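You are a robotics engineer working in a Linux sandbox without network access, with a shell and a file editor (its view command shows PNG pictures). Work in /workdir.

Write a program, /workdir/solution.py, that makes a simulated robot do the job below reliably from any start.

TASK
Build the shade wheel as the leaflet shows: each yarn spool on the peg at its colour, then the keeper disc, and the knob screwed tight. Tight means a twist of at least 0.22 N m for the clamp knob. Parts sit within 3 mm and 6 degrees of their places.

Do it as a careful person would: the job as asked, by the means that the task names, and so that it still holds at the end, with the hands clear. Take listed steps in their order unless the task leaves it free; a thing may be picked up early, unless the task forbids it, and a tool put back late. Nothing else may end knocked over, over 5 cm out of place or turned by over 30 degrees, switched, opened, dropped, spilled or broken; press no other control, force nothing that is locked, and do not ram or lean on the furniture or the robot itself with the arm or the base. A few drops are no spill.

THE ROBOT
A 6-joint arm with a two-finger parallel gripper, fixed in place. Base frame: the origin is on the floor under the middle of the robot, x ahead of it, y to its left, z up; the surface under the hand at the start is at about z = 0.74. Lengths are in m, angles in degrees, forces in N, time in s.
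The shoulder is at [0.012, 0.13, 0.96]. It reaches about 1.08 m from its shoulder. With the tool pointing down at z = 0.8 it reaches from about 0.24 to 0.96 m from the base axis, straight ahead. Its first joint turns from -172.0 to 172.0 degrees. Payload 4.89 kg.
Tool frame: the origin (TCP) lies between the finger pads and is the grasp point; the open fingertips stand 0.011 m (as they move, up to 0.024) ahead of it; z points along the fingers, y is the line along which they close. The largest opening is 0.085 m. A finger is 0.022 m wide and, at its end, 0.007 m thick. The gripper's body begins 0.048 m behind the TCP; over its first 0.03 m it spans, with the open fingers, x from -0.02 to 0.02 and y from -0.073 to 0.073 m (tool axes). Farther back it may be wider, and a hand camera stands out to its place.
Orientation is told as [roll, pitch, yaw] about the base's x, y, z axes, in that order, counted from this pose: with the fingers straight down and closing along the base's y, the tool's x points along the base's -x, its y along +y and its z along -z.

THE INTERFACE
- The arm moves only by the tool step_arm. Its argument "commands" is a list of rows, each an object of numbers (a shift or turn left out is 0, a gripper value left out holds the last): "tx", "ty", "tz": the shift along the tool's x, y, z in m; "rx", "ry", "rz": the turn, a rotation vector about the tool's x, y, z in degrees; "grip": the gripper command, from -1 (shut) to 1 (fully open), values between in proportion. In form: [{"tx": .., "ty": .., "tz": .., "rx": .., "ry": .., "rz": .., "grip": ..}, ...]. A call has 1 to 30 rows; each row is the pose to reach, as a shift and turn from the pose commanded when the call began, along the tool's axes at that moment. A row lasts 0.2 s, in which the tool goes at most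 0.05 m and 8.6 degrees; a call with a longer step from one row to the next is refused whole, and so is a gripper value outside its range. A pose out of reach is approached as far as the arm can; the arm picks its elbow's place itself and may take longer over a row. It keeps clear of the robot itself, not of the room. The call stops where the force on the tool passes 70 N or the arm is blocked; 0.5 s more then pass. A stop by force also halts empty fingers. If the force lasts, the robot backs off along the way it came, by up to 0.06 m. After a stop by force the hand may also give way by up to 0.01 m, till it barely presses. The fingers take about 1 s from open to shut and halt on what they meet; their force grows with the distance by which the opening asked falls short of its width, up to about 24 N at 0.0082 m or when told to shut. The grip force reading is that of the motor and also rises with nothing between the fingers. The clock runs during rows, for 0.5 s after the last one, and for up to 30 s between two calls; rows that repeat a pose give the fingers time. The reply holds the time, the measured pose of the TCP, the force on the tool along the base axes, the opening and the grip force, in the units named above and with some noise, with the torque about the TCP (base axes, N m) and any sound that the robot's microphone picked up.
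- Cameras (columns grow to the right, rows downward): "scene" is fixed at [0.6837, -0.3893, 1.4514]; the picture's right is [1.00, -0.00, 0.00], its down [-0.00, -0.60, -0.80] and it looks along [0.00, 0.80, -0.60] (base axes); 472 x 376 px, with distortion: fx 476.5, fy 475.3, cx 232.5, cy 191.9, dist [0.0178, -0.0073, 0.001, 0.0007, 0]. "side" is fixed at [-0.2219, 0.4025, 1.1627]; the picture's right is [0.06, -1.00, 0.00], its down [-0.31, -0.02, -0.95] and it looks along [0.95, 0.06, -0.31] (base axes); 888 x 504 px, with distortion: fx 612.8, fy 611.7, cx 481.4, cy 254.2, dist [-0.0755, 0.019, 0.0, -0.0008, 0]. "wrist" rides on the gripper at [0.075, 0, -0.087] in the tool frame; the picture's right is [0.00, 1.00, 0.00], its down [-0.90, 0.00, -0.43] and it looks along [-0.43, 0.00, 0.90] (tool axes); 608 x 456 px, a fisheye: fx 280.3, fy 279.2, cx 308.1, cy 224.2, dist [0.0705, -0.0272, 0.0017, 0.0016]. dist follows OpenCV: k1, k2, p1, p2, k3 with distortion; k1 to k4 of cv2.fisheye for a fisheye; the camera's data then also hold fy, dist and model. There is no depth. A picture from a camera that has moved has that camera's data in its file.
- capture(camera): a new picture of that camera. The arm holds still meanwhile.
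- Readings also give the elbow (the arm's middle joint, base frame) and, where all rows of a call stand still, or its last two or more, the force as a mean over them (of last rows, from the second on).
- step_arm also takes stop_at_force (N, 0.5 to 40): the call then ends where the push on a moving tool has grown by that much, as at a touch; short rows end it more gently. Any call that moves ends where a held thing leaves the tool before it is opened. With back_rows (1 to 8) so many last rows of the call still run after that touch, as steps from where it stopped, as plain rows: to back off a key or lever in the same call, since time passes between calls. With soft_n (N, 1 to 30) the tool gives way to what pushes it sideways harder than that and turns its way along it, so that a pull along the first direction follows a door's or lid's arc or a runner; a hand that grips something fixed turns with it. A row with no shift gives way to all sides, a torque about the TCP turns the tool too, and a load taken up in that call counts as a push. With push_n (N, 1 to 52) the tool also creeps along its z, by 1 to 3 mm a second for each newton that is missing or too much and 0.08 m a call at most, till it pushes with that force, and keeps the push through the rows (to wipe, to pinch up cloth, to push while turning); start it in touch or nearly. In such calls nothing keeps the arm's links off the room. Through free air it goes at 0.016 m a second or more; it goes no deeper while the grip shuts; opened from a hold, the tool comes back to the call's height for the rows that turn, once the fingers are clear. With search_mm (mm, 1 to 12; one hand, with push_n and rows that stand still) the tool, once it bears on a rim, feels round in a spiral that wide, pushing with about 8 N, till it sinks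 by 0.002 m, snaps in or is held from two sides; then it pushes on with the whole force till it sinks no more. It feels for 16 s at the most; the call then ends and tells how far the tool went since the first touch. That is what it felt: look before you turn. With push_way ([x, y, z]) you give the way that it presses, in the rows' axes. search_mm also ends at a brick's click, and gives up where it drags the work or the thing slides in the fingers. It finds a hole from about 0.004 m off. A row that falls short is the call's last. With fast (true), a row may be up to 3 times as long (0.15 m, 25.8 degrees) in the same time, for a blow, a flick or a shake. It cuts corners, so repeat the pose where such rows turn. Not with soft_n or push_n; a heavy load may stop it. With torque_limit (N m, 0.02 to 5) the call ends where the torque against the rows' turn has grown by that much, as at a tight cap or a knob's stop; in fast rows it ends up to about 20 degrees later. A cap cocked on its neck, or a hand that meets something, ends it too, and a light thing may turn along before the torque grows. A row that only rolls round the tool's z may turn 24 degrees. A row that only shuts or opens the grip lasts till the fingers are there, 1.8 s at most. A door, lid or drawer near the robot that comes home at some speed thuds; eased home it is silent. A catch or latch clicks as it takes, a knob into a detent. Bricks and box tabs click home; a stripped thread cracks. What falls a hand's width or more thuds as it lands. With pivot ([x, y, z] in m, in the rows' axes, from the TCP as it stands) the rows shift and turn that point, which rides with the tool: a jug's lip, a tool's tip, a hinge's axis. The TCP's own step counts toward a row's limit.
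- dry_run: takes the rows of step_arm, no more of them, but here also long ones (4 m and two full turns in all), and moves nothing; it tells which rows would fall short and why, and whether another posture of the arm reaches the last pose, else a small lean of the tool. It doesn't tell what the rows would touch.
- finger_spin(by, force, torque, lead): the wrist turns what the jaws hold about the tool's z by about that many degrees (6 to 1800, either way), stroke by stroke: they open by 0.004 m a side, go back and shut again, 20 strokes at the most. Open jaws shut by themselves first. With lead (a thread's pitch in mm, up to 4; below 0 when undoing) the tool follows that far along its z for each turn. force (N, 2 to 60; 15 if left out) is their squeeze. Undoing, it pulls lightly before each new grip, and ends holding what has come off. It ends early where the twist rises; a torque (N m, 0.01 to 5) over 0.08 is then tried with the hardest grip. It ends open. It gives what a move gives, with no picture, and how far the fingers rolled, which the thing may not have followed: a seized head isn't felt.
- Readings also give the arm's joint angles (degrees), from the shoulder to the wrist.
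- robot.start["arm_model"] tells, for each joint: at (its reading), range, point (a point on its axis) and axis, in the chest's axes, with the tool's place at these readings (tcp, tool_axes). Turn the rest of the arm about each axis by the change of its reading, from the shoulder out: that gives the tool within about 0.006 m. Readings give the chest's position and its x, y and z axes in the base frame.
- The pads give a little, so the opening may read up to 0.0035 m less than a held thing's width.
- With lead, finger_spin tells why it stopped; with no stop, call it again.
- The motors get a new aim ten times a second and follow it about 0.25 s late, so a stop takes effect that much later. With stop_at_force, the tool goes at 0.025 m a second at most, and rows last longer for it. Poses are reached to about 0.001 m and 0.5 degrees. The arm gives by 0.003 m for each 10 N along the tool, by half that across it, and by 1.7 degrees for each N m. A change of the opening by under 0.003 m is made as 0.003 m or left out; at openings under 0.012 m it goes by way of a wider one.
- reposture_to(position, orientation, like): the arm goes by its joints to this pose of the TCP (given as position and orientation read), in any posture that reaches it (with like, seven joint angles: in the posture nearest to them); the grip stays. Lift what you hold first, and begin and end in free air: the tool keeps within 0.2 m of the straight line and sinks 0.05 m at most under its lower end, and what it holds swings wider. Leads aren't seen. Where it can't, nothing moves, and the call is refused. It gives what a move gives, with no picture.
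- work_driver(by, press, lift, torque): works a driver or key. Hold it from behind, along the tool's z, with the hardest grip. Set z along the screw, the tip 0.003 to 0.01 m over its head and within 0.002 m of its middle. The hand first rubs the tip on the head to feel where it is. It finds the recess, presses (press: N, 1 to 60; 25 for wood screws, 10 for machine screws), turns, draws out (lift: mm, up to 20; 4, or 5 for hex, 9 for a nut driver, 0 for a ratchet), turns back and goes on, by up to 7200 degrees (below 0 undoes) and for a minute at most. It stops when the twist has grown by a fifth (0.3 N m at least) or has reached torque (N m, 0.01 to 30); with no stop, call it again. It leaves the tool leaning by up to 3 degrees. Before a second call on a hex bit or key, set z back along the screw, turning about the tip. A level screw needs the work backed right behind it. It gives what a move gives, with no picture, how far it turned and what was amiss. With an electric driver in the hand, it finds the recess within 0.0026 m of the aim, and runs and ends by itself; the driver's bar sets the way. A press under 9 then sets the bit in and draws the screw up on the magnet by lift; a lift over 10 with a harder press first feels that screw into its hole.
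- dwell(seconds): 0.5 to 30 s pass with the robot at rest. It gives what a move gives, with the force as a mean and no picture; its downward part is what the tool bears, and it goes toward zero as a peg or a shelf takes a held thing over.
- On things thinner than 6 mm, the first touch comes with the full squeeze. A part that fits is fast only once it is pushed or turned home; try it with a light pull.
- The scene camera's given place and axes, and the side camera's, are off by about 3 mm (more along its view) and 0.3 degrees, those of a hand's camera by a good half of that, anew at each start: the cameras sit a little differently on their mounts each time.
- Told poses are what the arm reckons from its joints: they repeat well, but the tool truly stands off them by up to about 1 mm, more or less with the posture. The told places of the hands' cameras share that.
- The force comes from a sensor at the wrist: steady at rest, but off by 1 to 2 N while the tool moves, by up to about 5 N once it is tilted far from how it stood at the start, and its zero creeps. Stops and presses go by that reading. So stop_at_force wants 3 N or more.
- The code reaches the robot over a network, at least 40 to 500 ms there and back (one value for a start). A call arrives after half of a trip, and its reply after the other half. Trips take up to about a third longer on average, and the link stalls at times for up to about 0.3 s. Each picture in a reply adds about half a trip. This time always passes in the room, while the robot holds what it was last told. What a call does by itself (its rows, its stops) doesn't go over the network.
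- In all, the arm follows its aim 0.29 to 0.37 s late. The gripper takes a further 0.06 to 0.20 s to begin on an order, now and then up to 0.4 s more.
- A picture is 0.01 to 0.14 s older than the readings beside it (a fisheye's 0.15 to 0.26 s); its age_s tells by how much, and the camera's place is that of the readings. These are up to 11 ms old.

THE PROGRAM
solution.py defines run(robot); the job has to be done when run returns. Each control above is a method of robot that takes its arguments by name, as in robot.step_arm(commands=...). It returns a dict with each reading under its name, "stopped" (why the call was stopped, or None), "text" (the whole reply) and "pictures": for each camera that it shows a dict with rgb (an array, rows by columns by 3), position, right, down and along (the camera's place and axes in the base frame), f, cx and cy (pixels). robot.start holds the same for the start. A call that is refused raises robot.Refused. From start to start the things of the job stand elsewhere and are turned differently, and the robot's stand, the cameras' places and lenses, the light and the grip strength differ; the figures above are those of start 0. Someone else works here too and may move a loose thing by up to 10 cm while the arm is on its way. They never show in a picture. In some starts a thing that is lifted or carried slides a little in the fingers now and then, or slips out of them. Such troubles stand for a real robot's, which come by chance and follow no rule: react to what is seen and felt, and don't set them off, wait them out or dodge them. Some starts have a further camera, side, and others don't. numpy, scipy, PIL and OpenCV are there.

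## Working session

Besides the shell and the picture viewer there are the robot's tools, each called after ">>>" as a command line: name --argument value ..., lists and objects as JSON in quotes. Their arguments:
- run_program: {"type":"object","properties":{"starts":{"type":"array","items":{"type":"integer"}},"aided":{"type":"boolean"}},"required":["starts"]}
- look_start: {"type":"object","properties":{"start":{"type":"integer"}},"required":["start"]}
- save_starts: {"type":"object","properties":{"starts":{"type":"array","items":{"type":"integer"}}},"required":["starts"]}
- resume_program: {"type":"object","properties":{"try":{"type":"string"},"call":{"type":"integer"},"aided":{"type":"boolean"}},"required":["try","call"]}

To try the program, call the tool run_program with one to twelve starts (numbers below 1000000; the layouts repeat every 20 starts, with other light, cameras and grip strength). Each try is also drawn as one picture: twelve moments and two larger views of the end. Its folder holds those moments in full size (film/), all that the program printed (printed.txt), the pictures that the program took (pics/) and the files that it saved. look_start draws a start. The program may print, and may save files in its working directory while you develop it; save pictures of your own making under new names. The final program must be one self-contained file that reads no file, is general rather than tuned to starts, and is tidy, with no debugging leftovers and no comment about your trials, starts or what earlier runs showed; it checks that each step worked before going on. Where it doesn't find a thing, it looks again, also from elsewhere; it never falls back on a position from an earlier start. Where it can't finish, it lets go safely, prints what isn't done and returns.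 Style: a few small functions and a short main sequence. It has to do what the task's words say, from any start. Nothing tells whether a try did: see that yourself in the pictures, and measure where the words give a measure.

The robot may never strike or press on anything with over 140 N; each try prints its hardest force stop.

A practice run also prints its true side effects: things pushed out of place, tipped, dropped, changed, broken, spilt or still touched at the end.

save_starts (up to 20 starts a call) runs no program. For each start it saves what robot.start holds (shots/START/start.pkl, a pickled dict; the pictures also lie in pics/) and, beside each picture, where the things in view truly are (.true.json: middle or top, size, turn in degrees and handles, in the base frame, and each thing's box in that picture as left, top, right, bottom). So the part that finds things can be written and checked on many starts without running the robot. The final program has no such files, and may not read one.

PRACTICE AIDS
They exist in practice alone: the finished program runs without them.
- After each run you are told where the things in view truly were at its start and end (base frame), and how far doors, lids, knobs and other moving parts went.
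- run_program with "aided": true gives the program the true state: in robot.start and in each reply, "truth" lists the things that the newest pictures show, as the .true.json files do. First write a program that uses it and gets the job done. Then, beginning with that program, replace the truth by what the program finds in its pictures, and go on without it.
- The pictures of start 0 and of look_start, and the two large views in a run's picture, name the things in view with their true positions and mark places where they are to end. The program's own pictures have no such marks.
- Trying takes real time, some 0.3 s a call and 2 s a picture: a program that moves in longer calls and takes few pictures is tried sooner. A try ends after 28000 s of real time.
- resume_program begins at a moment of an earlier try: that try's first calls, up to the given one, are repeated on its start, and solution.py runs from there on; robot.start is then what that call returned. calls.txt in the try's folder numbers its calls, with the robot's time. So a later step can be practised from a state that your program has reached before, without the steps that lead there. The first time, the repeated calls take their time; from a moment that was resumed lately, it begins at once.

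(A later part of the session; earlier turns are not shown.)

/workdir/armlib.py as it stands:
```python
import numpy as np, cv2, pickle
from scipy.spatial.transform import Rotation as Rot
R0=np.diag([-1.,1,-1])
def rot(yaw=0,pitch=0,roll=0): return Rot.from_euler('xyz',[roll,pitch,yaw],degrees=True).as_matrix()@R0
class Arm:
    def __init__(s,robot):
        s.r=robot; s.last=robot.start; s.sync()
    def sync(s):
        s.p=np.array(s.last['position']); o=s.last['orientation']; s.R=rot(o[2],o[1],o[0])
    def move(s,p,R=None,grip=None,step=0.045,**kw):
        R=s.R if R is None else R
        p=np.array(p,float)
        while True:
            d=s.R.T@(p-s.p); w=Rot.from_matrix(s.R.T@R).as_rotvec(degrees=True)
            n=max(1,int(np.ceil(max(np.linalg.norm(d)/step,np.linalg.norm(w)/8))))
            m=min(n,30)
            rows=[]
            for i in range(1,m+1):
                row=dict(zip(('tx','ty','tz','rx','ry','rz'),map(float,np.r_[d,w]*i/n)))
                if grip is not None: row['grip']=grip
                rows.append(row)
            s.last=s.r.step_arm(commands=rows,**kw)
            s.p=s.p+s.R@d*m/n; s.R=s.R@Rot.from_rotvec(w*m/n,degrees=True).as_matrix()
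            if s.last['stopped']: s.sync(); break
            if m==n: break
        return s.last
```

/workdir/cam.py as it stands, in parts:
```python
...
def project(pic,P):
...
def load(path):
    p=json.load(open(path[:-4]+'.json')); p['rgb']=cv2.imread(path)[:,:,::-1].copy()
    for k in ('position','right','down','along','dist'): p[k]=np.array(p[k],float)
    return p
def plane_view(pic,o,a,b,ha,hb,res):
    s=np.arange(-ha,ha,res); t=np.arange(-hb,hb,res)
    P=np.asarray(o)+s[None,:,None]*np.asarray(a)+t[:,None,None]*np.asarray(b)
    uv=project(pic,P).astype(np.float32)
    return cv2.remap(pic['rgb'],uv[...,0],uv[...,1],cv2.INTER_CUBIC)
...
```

```bash
cd /workdir; cat > /tmp/g.py <<'E'
import sys; sys.path.insert(0,'/workdir')
from cam import *
ims=[]
def grid(im,res,ha,hb,oz):
    im=np.clip((im[:,:,::-1]/255.)**0.6*255,0,255).astype(np.uint8).copy()
    for k in np.arange(-0.12,0.121,0.02):
        for z in np.arange(-0.02,0.21,0.02):
            cv2.circle(im,(int((k+ha)/res),int((hb+oz-z)/res)),1,(0,0,255) if abs(k)<1e-6 or abs(z)<1e-6 else (255,0,0),-1)
    return im[:560,:560]
for i,cam,a in ((0,'side',[0,-1,0]),(3,'side',[-1,0,0]),(16,'side',[-1,0,0])):
    s=pickle.load(open(f'shots/{i}/start.pkl','rb')); p=s['pictures'][cam]; print(p['position'],s['position'])
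    ims.append(grid(plane_view(p,np.array(s['position'])+[0,0,0.09],a,[0,0,-1],0.14,0.14,0.0005),0.0005,0.14,0.14,0.09))
s=pickle.load(open(f'shots/0/start.pkl','rb')); p=s['pictures']['scene']
r1=np.hstack(ims)
ims=[grid(plane_view(p,np.array(s['position'])+[0,0,0.09],[1,0,0],[0,0,-1],0.14,0.14,0.0005),0.0005,0.14,0.14,0.09)]
# leaflet corners
E=pickle.load(open('/tmp/E8.pkl','rb')); s=pickle.load(open(f'shots/8/start.pkl','rb'))
n=np.array([.7071,.7071,0]); t=np.array([.7071,-.7071,0]); up=n*np.sin(np.radians(35))+np.array([0,0,np.cos(np.radians(35))])
for p in (s['pictures']['scene'],s['pictures']['side']):
    im=plane_view(p,[0.831,0.569,0.873],t,-up,0.28,0.28,0.001)[:560,:560,::-1].copy()
    for k in range(30,560,50):
        for j in range(30,560,50): cv2.circle(im,(k,j),1,(0,0,255),-1)
    ims.append(im)
cv2.imwrite('v/a.png',np.vstack([r1,np.hstack(ims)]))
E
python3 /tmp/g.py
```

```text
[-0.2219  0.4025  1.1627] [0.5138, 0.3093, 1.0635]
[0.1568 1.0514 1.3658] [0.4272, -0.253, 1.0417]
[ 0.1008 -0.8013  1.1329] [0.5126, -0.2582, 1.0791]
```

View /workdir/v/a.png

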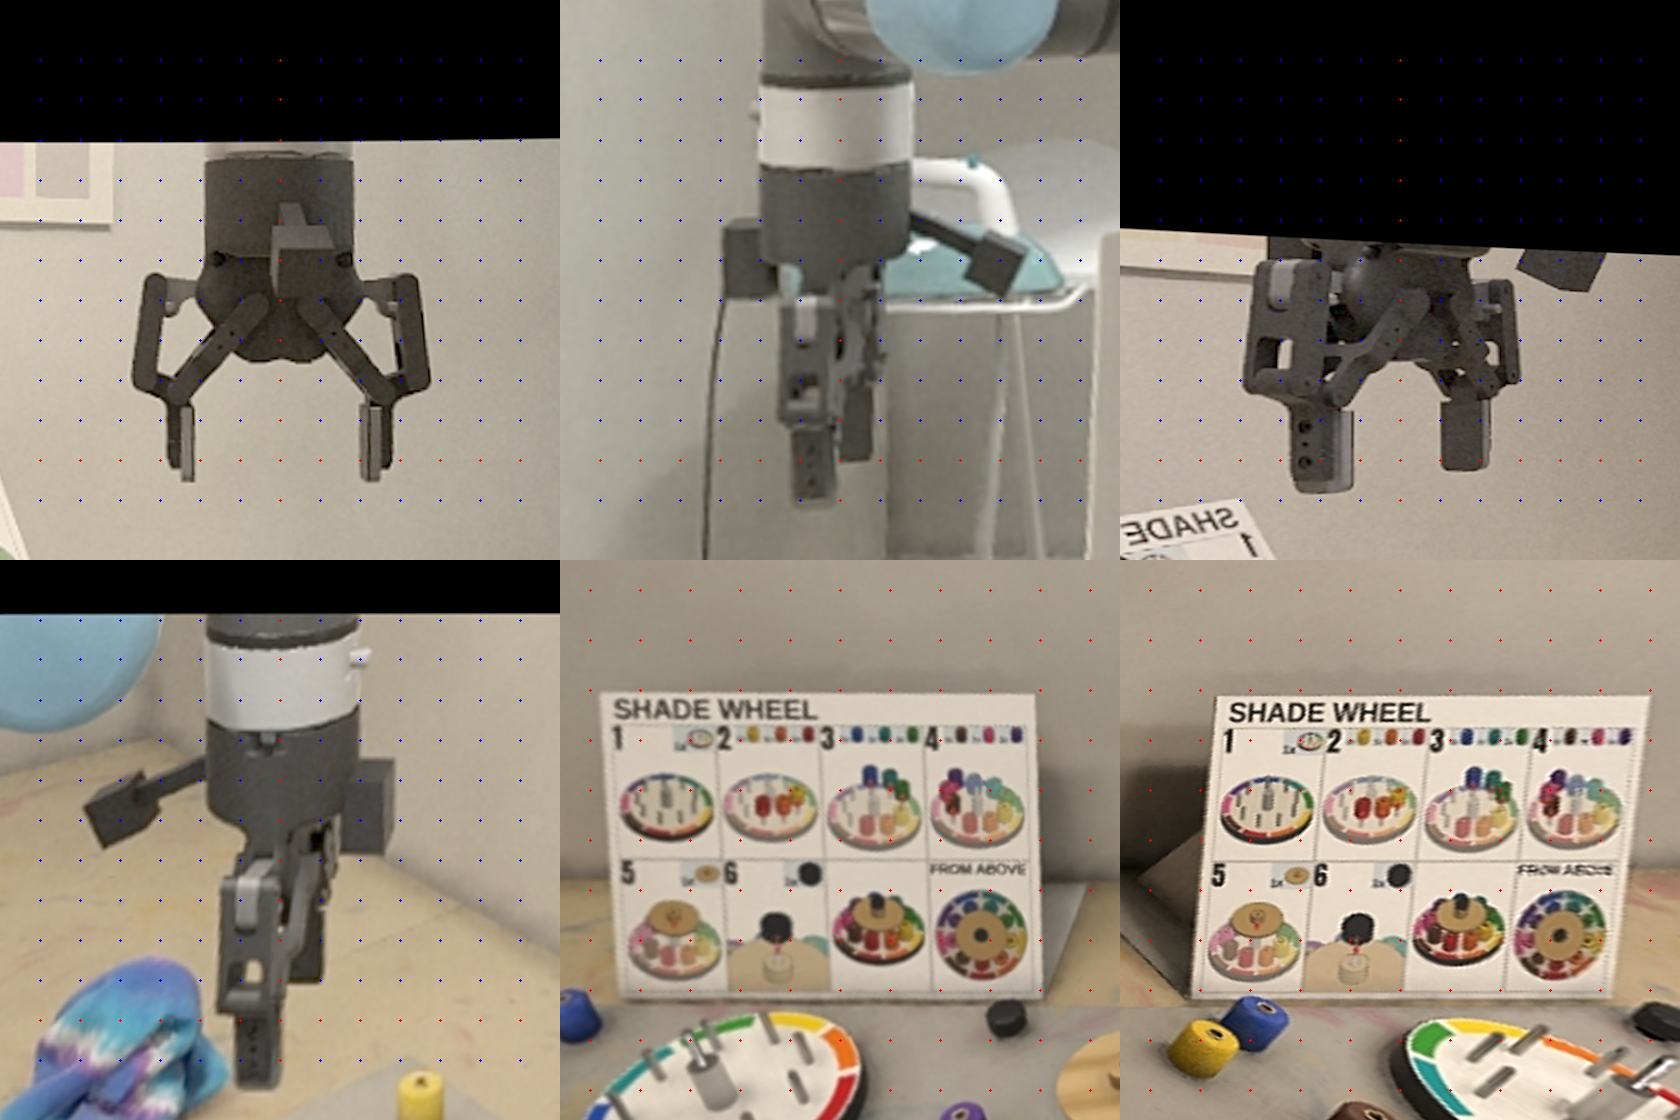

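```bash
cd /workdir
cat armlib.py > solution.py; cat >> solution.py <<'E'
def run(robot):
    a=Arm(robot); out=[]
    T={t['name']:t for t in robot.start['truth']}
    def shot(name):
        r=robot.dwell(seconds=0.5)
        c=robot.capture(camera='wrist'); r.pop('truth',None); out.append((name,c['pictures']['wrist'],r,c['truth'])); a.last=r; a.sync()
        T.update({t['name']:t for t in c['truth']})
    up=lambda p,z: np.array([p[0],p[1],z])
    az=lambda p: np.degrees(np.arctan2(p[1],p[0]-0.06))
    d=lambda y: np.array([np.cos(np.radians(y)),np.sin(np.radians(y)),0])
    W=np.array(T['wheel base']['centre'])*[1,1,0]; wy=T['wheel base']['yaw']; y0=az(W)
    a.move(up(W,1.08)-0.03*d(y0),rot(y0)); shot('survey')
    for yaw,z in ((y0-80,0.91),(y0,0.91),(y0+80,0.91)):
        a.move(up(W,z),rot(yaw)); shot('calib')
    for k,c in enumerate('red orange yellow green teal blue purple pink brown disc knob'.split()):
        t=T[{'disc':'keeper disc','knob':'clamp knob'}.get(c,c+' yarn spool')]
        S=np.array(t['centre']); y=az(S); back=max(0.04,np.hypot(S[0]-0.06,S[1])-0.9)
        for s in (-1,1):
            a.move(up(S,0.91)-back*d(y)+0.055*s*d(y+90),rot(y,-10),grip=0.4); shot(c+'_view')
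        far=np.hypot(S[0]-0.06,S[1])>0.885
        R=rot(y,-12 if far else 0); a.move(up(S,0.91)-0.03*far*d(y),R); a.move(S-0.065*R[:,2],R); shot(c+'_pre')
        if t['tilt'] or far:
            a.move(up(S,0.91)-0.03*far*d(y),R); continue
        a.move(up(S,0.778 if k>8 else S[2]+0.0135),stop_at_force=10); a.move(a.p,grip=-1); a.move(up(S,0.92))
        ang=wy-90+40*k; P=W+(k<9)*0.07*d(ang)
        yaw=(ang-y0)%180-90+y0 if k<9 else y0
        a.move(up(P,0.92),rot(yaw)); a.move(up(P,0.853 if k<9 else 0.893)); shot(c+'_hover')
        if k==10: break
        r=a.move(up(P,0.806 if k<9 else 0.846),step=0.005,stop_at_force=6)
        if r['position'][2]>(0.815 if k<9 else 0.856):
            r=a.last=robot.step_arm(commands=[{}]*3,push_n=10,search_mm=5); a.sync(); print('search',c)
        a.move(a.p,grip=0.1); a.move(up(a.p,0.92),rot(yaw))
        if k%3==0: shot(c+'_after')
    pickle.dump(out,open('explore.pkl','wb'))
E
```

```text
(no output)
```

>>> run_program --starts '[0,4,5,6,7,10,15,17]' --aided true

```text
start 0: the program ran to its end; ended at 343 s after 219 calls; force stops 0; side effects: none; picture: runs/007_start0/film.png
truly, at the start (base frame, m): wheel base middle [0.697, 0.436, 0.803], turned -45.0 degrees; red yarn spool middle [0.416, 0.462, 0.771], turned 166.0 degrees; orange yarn spool middle [0.807, 0.122, 0.771], turned 145.0 degrees; yellow yarn spool middle [0.527, 0.702, 0.771], turned 0.0 degrees; green yarn spool middle [0.67, 0.199, 0.771], turned -90.0 degrees; teal yarn spool middle [0.34, 0.5, 0.767], turned 60.0 degrees; blue yarn spool middle [0.605, 0.612, 0.771], turned 135.0 degrees; purple yarn spool middle [0.812, 0.327, 0.771], turned 57.0 degrees; pink yarn spool middle [0.418, 0.607, 0.771], turned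 -12.0 degrees; brown yarn spool middle [0.536, 0.505, 0.771], turned -103.0 degrees; keeper disc middle [0.94, 0.225, 0.76], turned -47.0 degrees; clamp knob middle [0.887, 0.387, 0.762], turned 108.0 degrees; yarn board middle [0.676, 0.414, 0.744], turned -45.0 degrees
truly, at the end (base frame, m): wheel base middle [0.697, 0.434, 0.803], turned -45.0 degrees; red yarn spool middle [0.647, 0.386, 0.795], turned 68.0 degrees; orange yarn spool middle [0.69, 0.364, 0.795], turned 131.0 degrees; yellow yarn spool middle [0.736, 0.377, 0.795], turned -20.0 degrees; green yarn spool middle [0.764, 0.416, 0.795], turned -32.0 degrees; teal yarn spool middle [0.339, 0.499, 0.767], turned 61.0 degrees; blue yarn spool middle [0.726, 0.498, 0.795], turned 61.0 degrees; purple yarn spool middle [0.678, 0.502, 0.795], turned 49.0 degrees; pink yarn spool middle [0.64, 0.475, 0.795], turned -17.0 degrees; brown yarn spool middle [0.626, 0.428, 0.795], turned -55.0 degrees; keeper disc middle [0.94, 0.224, 0.76], turned -47.0 degrees; clamp knob middle [0.887, 0.386, 0.762], turned 108.0 degrees; shade wheel leaflet middle [0.866, 0.604, 0.873], turned -45.0 degrees; yarn board middle [0.675, 0.413, 0.744], turned -45.0 degrees; bandana middle [0.987, 0.054, 0.765], its own corners [[0.986, 0.024, 0.741], [0.883, 0.024, 0.747], [1.012, 0.009, 0.765], [1.078, 0.136, 0.741]], 17% lying open
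search red
search orange
search yellow
search green
search blue
search purple
search pink
search brown

start 4: the program ran to its end; ended at 332 s after 232 calls; force stops 0; side effects: none; picture: runs/007_start4/film.png
truly, at the start (base frame, m): wheel base middle [0.662, 0.471, 0.803], turned -45.0 degrees; red yarn spool middle [0.403, 0.482, 0.771], turned 102.0 degrees; orange yarn spool middle [0.819, 0.188, 0.771], turned 43.0 degrees; yellow yarn spool middle [0.478, 0.776, 0.771], turned 69.0 degrees; green yarn spool middle [0.638, 0.233, 0.771], turned -21.0 degrees; teal yarn spool middle [0.356, 0.526, 0.771], turned 66.0 degrees; blue yarn spool middle [0.539, 0.649, 0.771], turned -172.0 degrees; purple yarn spool middle [0.768, 0.322, 0.771], turned 135.0 degrees; pink yarn spool middle [0.436, 0.633, 0.771], turned 52.0 degrees; brown yarn spool middle [0.506, 0.584, 0.771], turned 135.0 degrees; keeper disc middle [0.888, 0.273, 0.76], turned 135.0 degrees; clamp knob middle [0.849, 0.417, 0.762], turned -96.0 degrees
truly, at the end (base frame, m): wheel base middle [0.662, 0.471, 0.803], turned -45.0 degrees; red yarn spool middle [0.612, 0.421, 0.795], turned 2.0 degrees; orange yarn spool middle [0.656, 0.401, 0.795], turned 24.0 degrees; yellow yarn spool middle [0.703, 0.414, 0.795], turned 43.0 degrees; green yarn spool middle [0.73, 0.453, 0.795], turned 31.0 degrees; teal yarn spool middle [0.725, 0.501, 0.795], turned 120.0 degrees; blue yarn spool middle [0.692, 0.535, 0.795], turned 110.0 degrees; purple yarn spool middle [0.644, 0.539, 0.795], turned 126.0 degrees; pink yarn spool middle [0.436, 0.633, 0.771], turned 44.0 degrees; brown yarn spool middle [0.592, 0.465, 0.795], turned 177.0 degrees; keeper disc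 middle [0.661, 0.471, 0.83], turned 150.0 degrees; clamp knob middle [0.849, 0.417, 0.762], turned -96.0 degrees; shade wheel leaflet middle [0.831, 0.64, 0.873], turned -45.0 degrees; yarn board middle [0.641, 0.45, 0.744], turned -45.0 degrees; bandana middle [0.952, 0.089, 0.765], its own corners [[0.951, 0.06, 0.741], [0.848, 0.06, 0.747], [0.977, 0.044, 0.765], [1.043, 0.171, 0.741]], 17% lying open
search pink

start 5: the program ran to its end; ended at 356 s after 228 calls; force stops 0; side effects: wheel knob is still touched; picture: runs/007_start5/film.png
truly, at the start (base frame, m): wheel base middle [0.627, 0.436, 0.803], turned -45.0 degrees; red yarn spool middle [0.357, 0.445, 0.771], turned -78.0 degrees; orange yarn spool middle [0.651, 0.112, 0.766], turned -26.0 degrees; yellow yarn spool middle [0.444, 0.709, 0.771], turned -68.0 degrees; green yarn spool middle [0.495, 0.233, 0.762], turned -87.0 degrees; teal yarn spool middle [0.257, 0.567, 0.771], turned 98.0 degrees; blue yarn spool middle [0.525, 0.646, 0.771], turned -99.0 degrees; purple yarn spool middle [0.721, 0.252, 0.771], turned -175.0 degrees; pink yarn spool middle [0.385, 0.597, 0.771], turned 45.0 degrees; brown yarn spool middle [0.481, 0.501, 0.771], turned 83.0 degrees; keeper disc middle [0.874, 0.229, 0.76], turned -60.0 degrees; clamp knob middle [0.787, 0.388, 0.762], turned -127.0 degrees
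truly, at the end (base frame, m): wheel base middle [0.627, 0.436, 0.803], turned -45.0 degrees; red yarn spool middle [0.577, 0.386, 0.795], turned -179.0 degrees; orange yarn spool middle [0.651, 0.112, 0.766], turned -26.0 degrees; yellow yarn spool middle [0.667, 0.379, 0.795], turned -95.0 degrees; green yarn spool middle [0.694, 0.418, 0.795], turned -40.0 degrees; teal yarn spool middle [0.69, 0.466, 0.795], turned 142.0 degrees; blue yarn spool middle [0.656, 0.499, 0.795], turned -179.0 degrees; purple yarn spool middle [0.608, 0.504, 0.795], turned -180.0 degrees; pink yarn spool middle [0.569, 0.476, 0.795], turned 38.0 degrees; brown yarn spool middle [0.556, 0.429, 0.795], turned 137.0 degrees; keeper disc middle [0.627, 0.436, 0.83], turned -37.0 degrees; clamp knob middle [0.627, 0.436, 0.877], turned -117.0 degrees; yarn board middle [0.605, 0.414, 0.744], turned -45.0 degrees; shade wheel leaflet middle [0.798, 0.609, 0.873], turned -46.0 degrees

start 6: the program ran to its end; ended at 317 s after 228 calls; force stops 0; side effects: wheel knob is still touched; picture: runs/007_start6/film.png
truly, at the start (base frame, m): wheel base middle [0.591, 0.471, 0.803], turned -45.0 degrees; red yarn spool middle [0.346, 0.54, 0.771], turned 6.0 degrees; orange yarn spool middle [0.61, 0.081, 0.762], turned 15.0 degrees; yellow yarn spool middle [0.535, 0.769, 0.757], turned -53.0 degrees; green yarn spool middle [0.518, 0.293, 0.771], turned -168.0 degrees; teal yarn spool middle [0.308, 0.584, 0.771], turned 135.0 degrees; blue yarn spool middle [0.529, 0.649, 0.771], turned -146.0 degrees; purple yarn spool middle [0.686, 0.315, 0.771], turned -146.0 degrees; pink yarn spool middle [0.351, 0.663, 0.771], turned 75.0 degrees; brown yarn spool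 middle [0.433, 0.551, 0.771], turned -137.0 degrees; keeper disc middle [0.817, 0.273, 0.76], turned 135.0 degrees; clamp knob middle [0.725, 0.389, 0.762], turned -48.0 degrees; tie-dyed t-shirt middle [0.163, 0.795, 0.772], its own corners (two of the hem, then the upper outer ends) [[0.104, 0.848, 0.741], [0.161, 0.802, 0.741], [0.128, 0.691, 0.741], [0.179, 0.888, 0.741]], the middle of its top edge [0.206, 0.719, 0.745], 21% lying open
truly, at the end (base frame, m): wheel base middle [0.591, 0.471, 0.803], turned -45.0 degrees; red yarn spool middle [0.542, 0.421, 0.795], turned -100.0 degrees; orange yarn spool middle [0.586, 0.401, 0.795], turned 1.0 degrees; yellow yarn spool middle [0.535, 0.769, 0.757], turned -53.0 degrees; green yarn spool middle [0.659, 0.453, 0.795], turned -125.0 degrees; teal yarn spool middle [0.654, 0.501, 0.795], turned -177.0 degrees; blue yarn spool middle [0.621, 0.534, 0.795], turned 136.0 degrees; purple yarn spool middle [0.574, 0.539, 0.795], turned -157.0 degrees; pink yarn spool middle [0.534, 0.511, 0.795], turned 64.0 degrees; brown yarn spool middle [0.521, 0.465, 0.795], turned -98.0 degrees; keeper disc middle [0.592, 0.472, 0.83], turned 154.0 degrees; clamp knob middle [0.591, 0.471, 0.878], turned -37.0 degrees; yarn board middle [0.57, 0.45, 0.744], turned -45.0 degrees; shade wheel leaflet middle [0.766, 0.646, 0.873], turned -45.0 degrees

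start 7: the program ran to its end; ended at 390 s after 229 calls; force stops 0; side effects: wheel knob is still touched; picture: runs/007_start7/film.png
truly, at the start (base frame, m): wheel base middle [0.627, 0.436, 0.803], turned -45.0 degrees; red yarn spool middle [0.399, 0.536, 0.771], turned -115.0 degrees; orange yarn spool middle [0.736, 0.105, 0.771], turned 5.0 degrees; yellow yarn spool middle [0.488, 0.66, 0.771], turned 82.0 degrees; green yarn spool middle [0.54, 0.192, 0.757], turned -44.0 degrees; teal yarn spool middle [0.305, 0.513, 0.771], turned 4.0 degrees; blue yarn spool middle [0.538, 0.576, 0.771], turned 117.0 degrees; purple yarn spool middle [0.747, 0.308, 0.771], turned 111.0 degrees; pink yarn spool middle [0.377, 0.66, 0.771], turned -40.0 degrees; brown yarn spool middle [0.471, 0.549, 0.771], turned 135.0 degrees; keeper disc middle [0.853, 0.238, 0.76], turned 135.0 degrees; clamp knob middle [0.811, 0.336, 0.762], turned -42.0 degrees; tie-dyed t-shirt middle [0.198, 0.76, 0.772], its own corners (two of the hem, then the upper outer ends) [[0.139, 0.813, 0.741], [0.196, 0.767, 0.741], [0.163, 0.655, 0.741], [0.214, 0.853, 0.741]], the middle of its top edge [0.241, 0.684, 0.745], 21% lying open
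truly, at the end (base frame, m): wheel base middle [0.627, 0.435, 0.803], turned -45.0 degrees; red yarn spool middle [0.577, 0.387, 0.795], turned 142.0 degrees; orange yarn spool middle [0.621, 0.366, 0.795], turned -9.0 degrees; yellow yarn spool middle [0.667, 0.379, 0.795], turned 60.0 degrees; green yarn spool middle [0.54, 0.192, 0.757], turned -44.0 degrees; teal yarn spool middle [0.691, 0.465, 0.795], turned 55.0 degrees; blue yarn spool middle [0.657, 0.499, 0.795], turned 42.0 degrees; purple yarn spool middle [0.609, 0.502, 0.795], turned 102.0 degrees; pink yarn spool middle [0.57, 0.475, 0.795], turned -49.0 degrees; brown yarn spool middle [0.557, 0.429, 0.795], turned 176.0 degrees; keeper disc middle [0.626, 0.435, 0.83], turned 151.0 degrees; clamp knob middle [0.627, 0.436, 0.878], turned -28.0 degrees; yarn board middle [0.605, 0.414, 0.744], turned -45.0 degrees; shade wheel leaflet middle [0.787, 0.623, 0.873], turned -45.0 degrees
search purple
search pink
search brown

start 10: the program ran to its end; ended at 348 s after 229 calls; force stops 0; side effects: wheel knob is still touched; picture: runs/007_start10/film.png
truly, at the start (base frame, m): wheel base middle [0.52, 0.471, 0.803], turned -45.0 degrees; red yarn spool middle [0.194, 0.456, 0.762], turned -51.0 degrees; orange yarn spool middle [0.601, 0.204, 0.771], turned 89.0 degrees; yellow yarn spool middle [0.323, 0.739, 0.771], turned 163.0 degrees; green yarn spool middle [0.432, 0.228, 0.757], turned 134.0 degrees; teal yarn spool middle [0.151, 0.612, 0.771], turned 81.0 degrees; blue yarn spool middle [0.426, 0.672, 0.771], turned -172.0 degrees; purple yarn spool middle [0.612, 0.309, 0.771], turned 53.0 degrees; pink yarn spool middle [0.281, 0.672, 0.771], turned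 75.0 degrees; brown yarn spool middle [0.383, 0.554, 0.771], turned -121.0 degrees; keeper disc middle [0.762, 0.238, 0.76], turned 42.0 degrees; clamp knob middle [0.685, 0.419, 0.762], turned 132.0 degrees; yarn board middle [0.499, 0.45, 0.744], turned -45.0 degrees
truly, at the end (base frame, m): wheel base middle [0.52, 0.471, 0.803], turned -45.0 degrees; red yarn spool middle [0.471, 0.421, 0.795], turned 3.0 degrees; orange yarn spool middle [0.514, 0.402, 0.795], turned 63.0 degrees; yellow yarn spool middle [0.243, 0.716, 0.771], turned 162.0 degrees; green yarn spool middle [0.432, 0.228, 0.757], turned 134.0 degrees; teal yarn spool middle [0.584, 0.5, 0.795], turned 114.0 degrees; blue yarn spool middle [0.549, 0.535, 0.795], turned 102.0 degrees; purple yarn spool middle [0.502, 0.538, 0.795], turned 39.0 degrees; pink yarn spool middle [0.463, 0.511, 0.795], turned 58.0 degrees; brown yarn spool middle [0.451, 0.465, 0.795], turned -86.0 degrees; keeper disc middle [0.52, 0.471, 0.83], turned 69.0 degrees; clamp knob middle [0.52, 0.472, 0.877], turned 144.0 degrees; yarn board middle [0.499, 0.45, 0.744], turned -45.0 degrees; shade wheel leaflet middle [0.689, 0.64, 0.873], turned -45.0 degrees
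search red
search yellow
search teal

start 15: the program ran to its end; ended at 322 s after 238 calls; force stops 0; side effects: wheel knob is still touched; picture: runs/007_start15/film.png
truly, at the start (base frame, m): wheel base middle [0.586, -0.222, 0.803], turned -90.0 degrees; red yarn spool middle [0.528, 0.035, 0.771], turned -48.0 degrees; orange yarn spool middle [0.426, -0.44, 0.762], turned 146.0 degrees; yellow yarn spool middle [0.693, 0.171, 0.771], turned -55.0 degrees; green yarn spool middle [0.531, -0.365, 0.771], turned 90.0 degrees; teal yarn spool middle [0.476, 0.143, 0.771], turned -91.0 degrees; blue yarn spool middle [0.755, 0.03, 0.771], turned -91.0 degrees; purple yarn spool middle [0.606, -0.372, 0.771], turned -160.0 degrees; pink yarn spool middle [0.614, 0.121, 0.771], turned 67.0 degrees; brown yarn spool middle [0.653, 0.03, 0.771], turned -113.0 degrees; keeper disc middle [0.671, -0.485, 0.76], turned 90.0 degrees; clamp knob middle [0.716, -0.365, 0.762], turned 90.0 degrees
truly, at the end (base frame, m): wheel base middle [0.586, -0.222, 0.803], turned -90.0 degrees; red yarn spool middle [0.516, -0.222, 0.795], turned -142.0 degrees; orange yarn spool middle [0.532, -0.268, 0.795], turned 146.0 degrees; yellow yarn spool middle [0.574, -0.291, 0.795], turned -81.0 degrees; green yarn spool middle [0.621, -0.283, 0.795], turned 158.0 degrees; teal yarn spool middle [0.652, -0.246, 0.795], turned 141.0 degrees; blue yarn spool middle [0.652, -0.198, 0.795], turned -163.0 degrees; purple yarn spool middle [0.621, -0.162, 0.795], turned -157.0 degrees; pink yarn spool middle [0.574, -0.154, 0.795], turned 64.0 degrees; brown yarn spool middle [0.532, -0.177, 0.795], turned -65.0 degrees; keeper disc middle [0.586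, -0.222, 0.83], turned 105.0 degrees; clamp knob middle [0.586, -0.222, 0.877], turned 96.0 degrees; yarn board middle [0.621, -0.185, 0.744], turned -90.0 degrees; shade wheel leaflet middle [0.89, -0.185, 0.873], turned -90.0 degrees
search blue

start 17: the program ran to its end; ended at 292 s after 212 calls; force stops 0; side effects: none; picture: runs/007_start17/film.png
truly, at the start (base frame, m): wheel base middle [0.733, 0.4, 0.803], turned -45.0 degrees; red yarn spool middle [0.45, 0.433, 0.771], turned -171.0 degrees; orange yarn spool middle [0.799, 0.134, 0.771], turned -147.0 degrees; yellow yarn spool middle [0.578, 0.618, 0.771], turned -134.0 degrees; green yarn spool middle [0.682, 0.228, 0.771], turned -138.0 degrees; teal yarn spool middle [0.329, 0.469, 0.757], turned -42.0 degrees; blue yarn spool middle [0.646, 0.591, 0.771], turned 107.0 degrees; purple yarn spool middle [0.829, 0.283, 0.771], turned -36.0 degrees; pink yarn spool middle [0.47, 0.578, 0.771], turned 118.0 degrees; brown yarn spool middle [0.601, 0.492, 0.771], turned 9.0 degrees; keeper disc middle [0.959, 0.202, 0.76], turned 135.0 degrees; clamp knob middle [0.935, 0.342, 0.762], turned -135.0 degrees; yarn board middle [0.711, 0.379, 0.744], turned -45.0 degrees
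truly, at the end (base frame, m): wheel base middle [0.733, 0.4, 0.803], turned -45.0 degrees; red yarn spool middle [0.45, 0.432, 0.771], turned -177.0 degrees; orange yarn spool middle [0.727, 0.33, 0.795], turned -163.0 degrees; yellow yarn spool middle [0.773, 0.343, 0.795], turned -155.0 degrees; green yarn spool middle [0.8, 0.382, 0.795], turned -83.0 degrees; teal yarn spool middle [0.329, 0.469, 0.757], turned -42.0 degrees; blue yarn spool middle [0.763, 0.463, 0.795], turned 37.0 degrees; purple yarn spool middle [0.715, 0.468, 0.795], turned -40.0 degrees; pink yarn spool middle [0.676, 0.441, 0.795], turned 119.0 degrees; brown yarn spool middle [0.663, 0.394, 0.795], turned 62.0 degrees; keeper disc middle [0.959, 0.202, 0.76], turned 135.0 degrees; clamp knob middle [0.935, 0.342, 0.762], turned -135.0 degrees; shade wheel leaflet middle [0.903, 0.576, 0.873], turned -45.0 degrees; yarn board middle [0.711, 0.379, 0.744], turned -45.0 degrees; bandana middle [1.023, 0.018, 0.765], its own corners [[1.022, -0.011, 0.741], [0.919, -0.011, 0.747], [1.048, -0.026, 0.765], [1.113, 0.1, 0.741]], 17% lying open
search red
```

```bash
cd /workdir
cat > /tmp/g.py <<'E'
import sys; sys.path.insert(0,'/workdir')
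from cam import *
ims=[]
for st,c in ((4,'pink'),(17,'red'),(10,'yellow')):
    for n,p,r,t in pickle.load(open(f'runs/007_start{st}/explore.pkl','rb')):
        T={x['name']:x for x in t}
        if n.startswith(c): print(st,n,r['clock'],r['position'],r['grip_width'],r['grip_force'],T.get(c+' yarn spool',{}).get('centre'))
for st in (0,4,5,6,7,10,15,17):
    o=[]
    for n,p,r,t in pickle.load(open(f'runs/007_start{st}/explore.pkl','rb')):
        T={x['name']:x for x in t}; c=n.split('_')[0]
        if n.endswith('hover'):
            x=T.get({'disc':'keeper disc','knob':'clamp knob'}.get(c,c+' yarn spool'))
            o.append(f"{c[:3]}{((np.array(x['centre'])-r['position'])*1000).round(0).astype(int)}t{x['tilt']}" if x else c+'?')
    print(st,r['grip_force'],' '.join(o))
    print('   leaflet',{(tuple(x['centre']),x['yaw']) for n,p,r,t in pickle.load(open(f'runs/007_start{st}/explore.pkl','rb')) for x in t if 'leaflet' in x['name']})
E
python3 /tmp/g.py
```

```text
4 pink_view 223.4 [0.4632, 0.57, 0.9096] 0.06 0.2 [0.436, 0.633, 0.771]
4 pink_view 226.2 [0.3676, 0.6267, 0.9098] 0.06 0.0 [0.436, 0.633, 0.771]
4 pink_pre 230.2 [0.4362, 0.6333, 0.836] 0.06 0.0 [0.436, 0.633, 0.771]
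4 pink_hover 240.8 [0.6048, 0.5108, 0.853] 0.0 34.2 [0.436, 0.633, 0.771]
17 red_view 19.0 [0.4637, 0.3648, 0.9091] 0.0592 0.2 [0.45, 0.433, 0.771]
17 red_view 21.6 [0.3821, 0.4396, 0.9102] 0.0592 0.1 [0.45, 0.433, 0.771]
17 red_pre 25.2 [0.4505, 0.4336, 0.8365] 0.0592 0.0 [0.45, 0.433, 0.771]
17 red_hover 36.5 [0.6834, 0.3504, 0.8528] 0.0 18.2 [0.45, 0.432, 0.771]
17 red_after 60.2 [0.6798, 0.3513, 0.9161] 0.0468 0.1 [0.45, 0.432, 0.771]
10 yellow_view 88.1 [0.3612, 0.6835, 0.9105] 0.0596 0.1 [0.323, 0.739, 0.771]
10 yellow_view 91.2 [0.2584, 0.7195, 0.9091] 0.0596 0.1 [0.323, 0.739, 0.771]
10 yellow_pre 95.3 [0.3229, 0.7394, 0.8362] 0.0596 0.1 [0.243, 0.715, 0.771]
10 yellow_hover 107.3 [0.5595, 0.4134, 0.8523] 0.0 29.8 [0.243, 0.715, 0.771]
0 0.1 red[  0   1 -13]t0 ora[  0   0 -12]t1 yel[  1   0 -13]t0 gre[  1   0 -13]t0 blu[  0   1 -13]t1 pur[  0   0 -13]t0 pin[  0   0 -13]t0 bro[  1  -1 -13]t0
   leaflet {((0.866, 0.604, 0.873), -45.0)}
4 0.1 red[  0  -1 -12]t0 ora[ -1   0 -13]t0 yel[  0   0 -13]t0 gre[  0   0 -13]t0 tea[  0   0 -14]t0 blu[  0   0 -10]t0 pur[  0   0 -13]t0 pin[-169  122  -82]t0 bro[  0   0 -13]t0 dis[  0  -1 -17]t0
   leaflet {((0.831, 0.64, 0.873), -45.0)}
5 21.8 red[  0  -1 -13]t0 yel[  0   0 -13]t0 gre[ -1   0 -14]t0 tea[ -1   1 -13]t0 blu[  0   0 -14]t0 pur[  0   0 -13]t0 pin[ -1   0 -12]t0 bro[ -1   0 -13]t0 dis[  1   1 -19]t0 kno[  0   1 -16]t0
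   leaflet {((0.798, 0.609, 0.873), -46.0)}
6 35.6 red[  1   0 -14]t0 ora[  1   0 -14]t0 gre[  0   1 -13]t0 tea[ -1   1 -13]t0 blu[  0   0 -14]t0 pur[  0   0 -13]t0 pin[  0   0 -13]t1 bro[  0  -1 -14]t0 dis[  1   0 -18]t0 kno[  0  -1 -15]t0
   leaflet {((0.766, 0.646, 0.873), -45.0)}
7 21.3 red[ -1   0 -13]t0 ora[  0   1 -13]t0 yel[  0   1 -13]t0 tea[  0   0 -12]t1 blu[  0   1 -13]t0 pur[  1   0 -13]t0 pin[  0   1 -14]t0 bro[  0   1 -13]t0 dis[ -1   0 -18]t0 kno[  0   0 -16]t0
   leaflet {((0.787, 0.623, 0.873), -45.0)}
10 37.3 red[  1  -1 -13]t1 ora[ -1   0 -13]t0 yel[-316  302  -81]t0 tea[  0   0 -14]t0 blu[ -1   0 -12]t1 pur[ -1   0 -12]t0 pin[ -1  -1 -13]t0 bro[  0   1 -13]t0 dis[  0   0 -18]t0 kno[  0   1 -15]t0
   leaflet {((0.689, 0.64, 0.873), -45.0)}
15 32.0 red[  0   1 -13]t0 ora[  0   0 -13]t0 yel[  1   1 -14]t0 gre[  0   0 -14]t0 tea[  0   0 -13]t0 blu[  0  -1 -13]t0 pur[  0   1 -13]t0 pin[  0   0 -13]t1 bro[  0   0 -13]t0 dis[  0   0 -18]t0 kno[  0   0 -15]t1
   leaflet {((0.89, -0.185, 0.873), -90.0)}
17 0.0 red[-233   82  -82]t0 ora[  0   0 -13]t1 yel[  0   0 -13]t0 gre[ -1  -1 -13]t0 blu[  0  -1 -13]t0 pur[  1   0 -13]t0 pin[  0   0 -12]t0 bro[  0   1 -14]t0
   leaflet {((0.903, 0.576, 0.873), -45.0)}
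```

```bash
cd /workdir; cat > /tmp/c.py <<'E'
import sys; sys.path.insert(0,'/workdir')
from cam import *
import matplotlib; matplotlib.use('Agg'); import matplotlib.pyplot as plt
OPP=np.array([[1,-1,0],[1,1,-2]]).T/np.sqrt([2,6])
def feat(rgb):
    L=np.log(cv2.GaussianBlur(rgb.astype(np.float32),(0,0),0.8)+6); c=L@OPP
    g=np.array([0.06,0.11]); lit=c[::4,::4][L[::4,::4].min(2)>np.log(70)]
    for _ in range(4):
        near=lit[np.linalg.norm(lit-g,axis=1)<0.06]
        if len(near)>200: g=near.mean(0)
    return c-g,np.exp(L.max(2)),g
a=np.linspace(0,6.28,24); ring=np.c_[np.cos(a),np.sin(a),0*a]
S={};G=[]
rng=np.random.default_rng(0)
for st in (0,4,5,6,7,10,15,17):
    gs=[]
    for n,p,r,t in pickle.load(open(f'runs/007_start{st}/explore.pkl','rb')):
        c,v,g=feat(p['rgb']); gs.append(g); T={x['name']:x for x in t}; nm=n.split('_')[0]
        def add(key,P,k=60):
            uv=project(p,P); m=np.zeros(v.shape,np.uint8); cv2.fillConvexPoly(m,cv2.convexHull(uv.astype(np.int32)),1)
            if 'hand' not in key: m[262:]=0
            m[:,:60]=0; m[:,-60:]=0
            i=np.flatnonzero(m)
            if len(i)>50: i=rng.choice(i,k); S.setdefault(key,[]).append(np.c_[c.reshape(-1,2)[i],v.ravel()[i]])
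        x=T.get({'disc':'keeper disc','knob':'clamp knob'}.get(nm,nm+' yarn spool'))
        if x and x['tilt']<5 and not n.endswith('after'):
            C=np.array(x['centre']); key=nm+('_hand' if n.endswith('hover') else '')
            if n.endswith('hover') and r['grip_width']<0.02: continue
            if nm=='disc': add(key,C+ring*0.055-[0,0,0.006],200)
            elif nm=='knob': add(key,C+ring*0.013+[0,0,0.005])
            else: add(key,np.r_[C+ring*0.015+[0,0,0.019],C+ring*0.015-[0,0,0.019]])
        if 'yarn board' in T:
            b=T['yarn board']; y=np.radians(b['yaw']); u=np.array([np.cos(y),np.sin(y),0]); w=np.array([-u[1],u[0],0]); B=np.array(b['centre'])
            add('mat',B-0.27*w+0.08*ring,20); add('table',B-0.25*w-0.32*u+0.06*ring,20)
            if nm=='knob': add('board',B-0.27*u+0.1*ring,100)
    print(st,np.percentile(gs,[0,50,100],axis=0).round(2).tolist())
fig,ax=plt.subplots(1,2,figsize=(19,9))
col=dict(red='r',orange='orange',yellow='gold',green='g',teal='c',blue='b',purple='purple',pink='hotpink',brown='saddlebrown',disc='olive',knob='k',mat='lime',table='tan',board='gray')
for k,v in S.items():
    v=np.vstack(v); h=np.degrees(np.arctan2(v[:,1],v[:,0]))%360; m=np.hypot(v[:,0],v[:,1])
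    ax[0].scatter(h,m,s=3,c=col[k.split('_')[0]],marker='x' if 'hand' in k else 'o',alpha=.5)
    if k.split('_')[0] in ('brown','disc','table','board','knob','orange'): ax[1].scatter(m,v[:,2],s=3,c=col[k.split('_')[0]],alpha=.5)
    h0=np.degrees(np.arctan2(*np.median(v[:,1::-1],0))); dh=(h-h0+180)%360-180+h0
    print(k,np.percentile(dh,[8,50,92]).round(0),np.percentile(m,[8,50,92]).round(2),np.percentile(v[:,2],[8,50,92]).round(0))
ax[0].grid(); ax[1].grid(); plt.tight_layout(); plt.savefig('v/a.png',dpi=90)
E
python3 /tmp/c.py
```

```text
Traceback (most recent call last):
  File "/tmp/c.py", line 3, in <module>
    import matplotlib; matplotlib.use('Agg'); import matplotlib.pyplot as plt
    ^^^^^^^^^^^^^^^^^
ModuleNotFoundError: No module named 'matplotlib'
```

```bash
cd /workdir; sed -i '/matplotlib/d; /^fig,ax/d; /ax\[0\]/d; /ax\[1\]/d; /^col=/d' /tmp/c.py; python3 /tmp/c.py | sort -s -k1,1
```

```text
0 [[0.08, 0.18], [0.08, 0.18], [0.09, 0.2]]
10 [[0.06, 0.14], [0.07, 0.15], [0.07, 0.16]]
15 [[0.06, 0.13], [0.07, 0.14], [0.07, 0.15]]
17 [[0.04, 0.09], [0.04, 0.1], [0.05, 0.12]]
4 [[0.06, 0.11], [0.06, 0.11], [0.06, 0.11]]
5 [[0.08, 0.14], [0.08, 0.15], [0.09, 0.16]]
6 [[0.03, 0.08], [0.03, 0.09], [0.04, 0.1]]
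7 [[0.04, 0.11], [0.05, 0.12], [0.05, 0.13]]
blue [-109. -106.   36.] [0.21 0.62 0.74] [ 60. 101. 131.]
blue_hand [-110. -106.   65.] [0.31 0.57 0.7 ] [45. 75. 92.]
board [ 49.  72. 112.] [0.01 0.02 0.08] [161. 172. 182.]
brown [44. 49. 67.] [0.2  0.28 0.43] [ 50.  86. 118.]
brown_hand [44. 50. 69.] [0.21 0.29 0.44] [31. 56. 78.]
disc [66. 72. 74.] [0.26 0.31 0.44] [127. 172. 209.]
disc_hand [63. 70. 73.] [0.11 0.31 0.45] [ 39. 135. 169.]
green [ 81. 147. 153.] [0.25 0.44 0.54] [ 57. 100. 143.]
green_hand [ 77. 146. 152.] [0.25 0.42 0.54] [41. 69. 94.]
knob [-120. -103.   44.] [0.03 0.05 0.11] [45. 54. 71.]
knob_hand [-201. -104.   11.] [0.01 0.05 0.07] [30. 39. 70.]
mat [-190. -162. -160.] [0.18 0.28 0.29] [ 92. 110. 123.]
orange [56. 59. 64.] [0.33 0.79 0.99] [ 92. 161. 223.]
orange_hand [55. 59. 66.] [0.35 0.83 1.14] [ 60. 103. 138.]
pink [-11.  -8.  43.] [0.28 0.54 0.61] [ 94. 153. 199.]
pink_hand [-10.  -7.  59.] [0.28 0.53 0.6 ] [ 50. 123. 158.]
purple [-66. -63.  37.] [0.19 0.45 0.53] [ 52.  95. 131.]
purple_hand [-64. -60.  62.] [0.22 0.44 0.56] [32. 61. 84.]
red [26. 28. 56.] [0.33 0.71 0.88] [ 73. 134. 189.]
red_hand [27. 30. 60.] [0.38 0.75 1.01] [ 54.  93. 121.]
table [63. 70. 74.] [0.12 0.15 0.31] [151. 189. 216.]
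teal [-257. -147. -145.] [0.2  0.56 0.72] [ 63.  97. 139.]
teal_hand [-288. -148. -146.] [0.23 0.52 0.74] [34. 67. 86.]
yellow [75. 83. 84.] [0.38 0.9  1.12] [ 91. 154. 195.]
yellow_hand [77. 83. 84.] [0.45 0.92 1.23] [ 63. 123. 170.]
```

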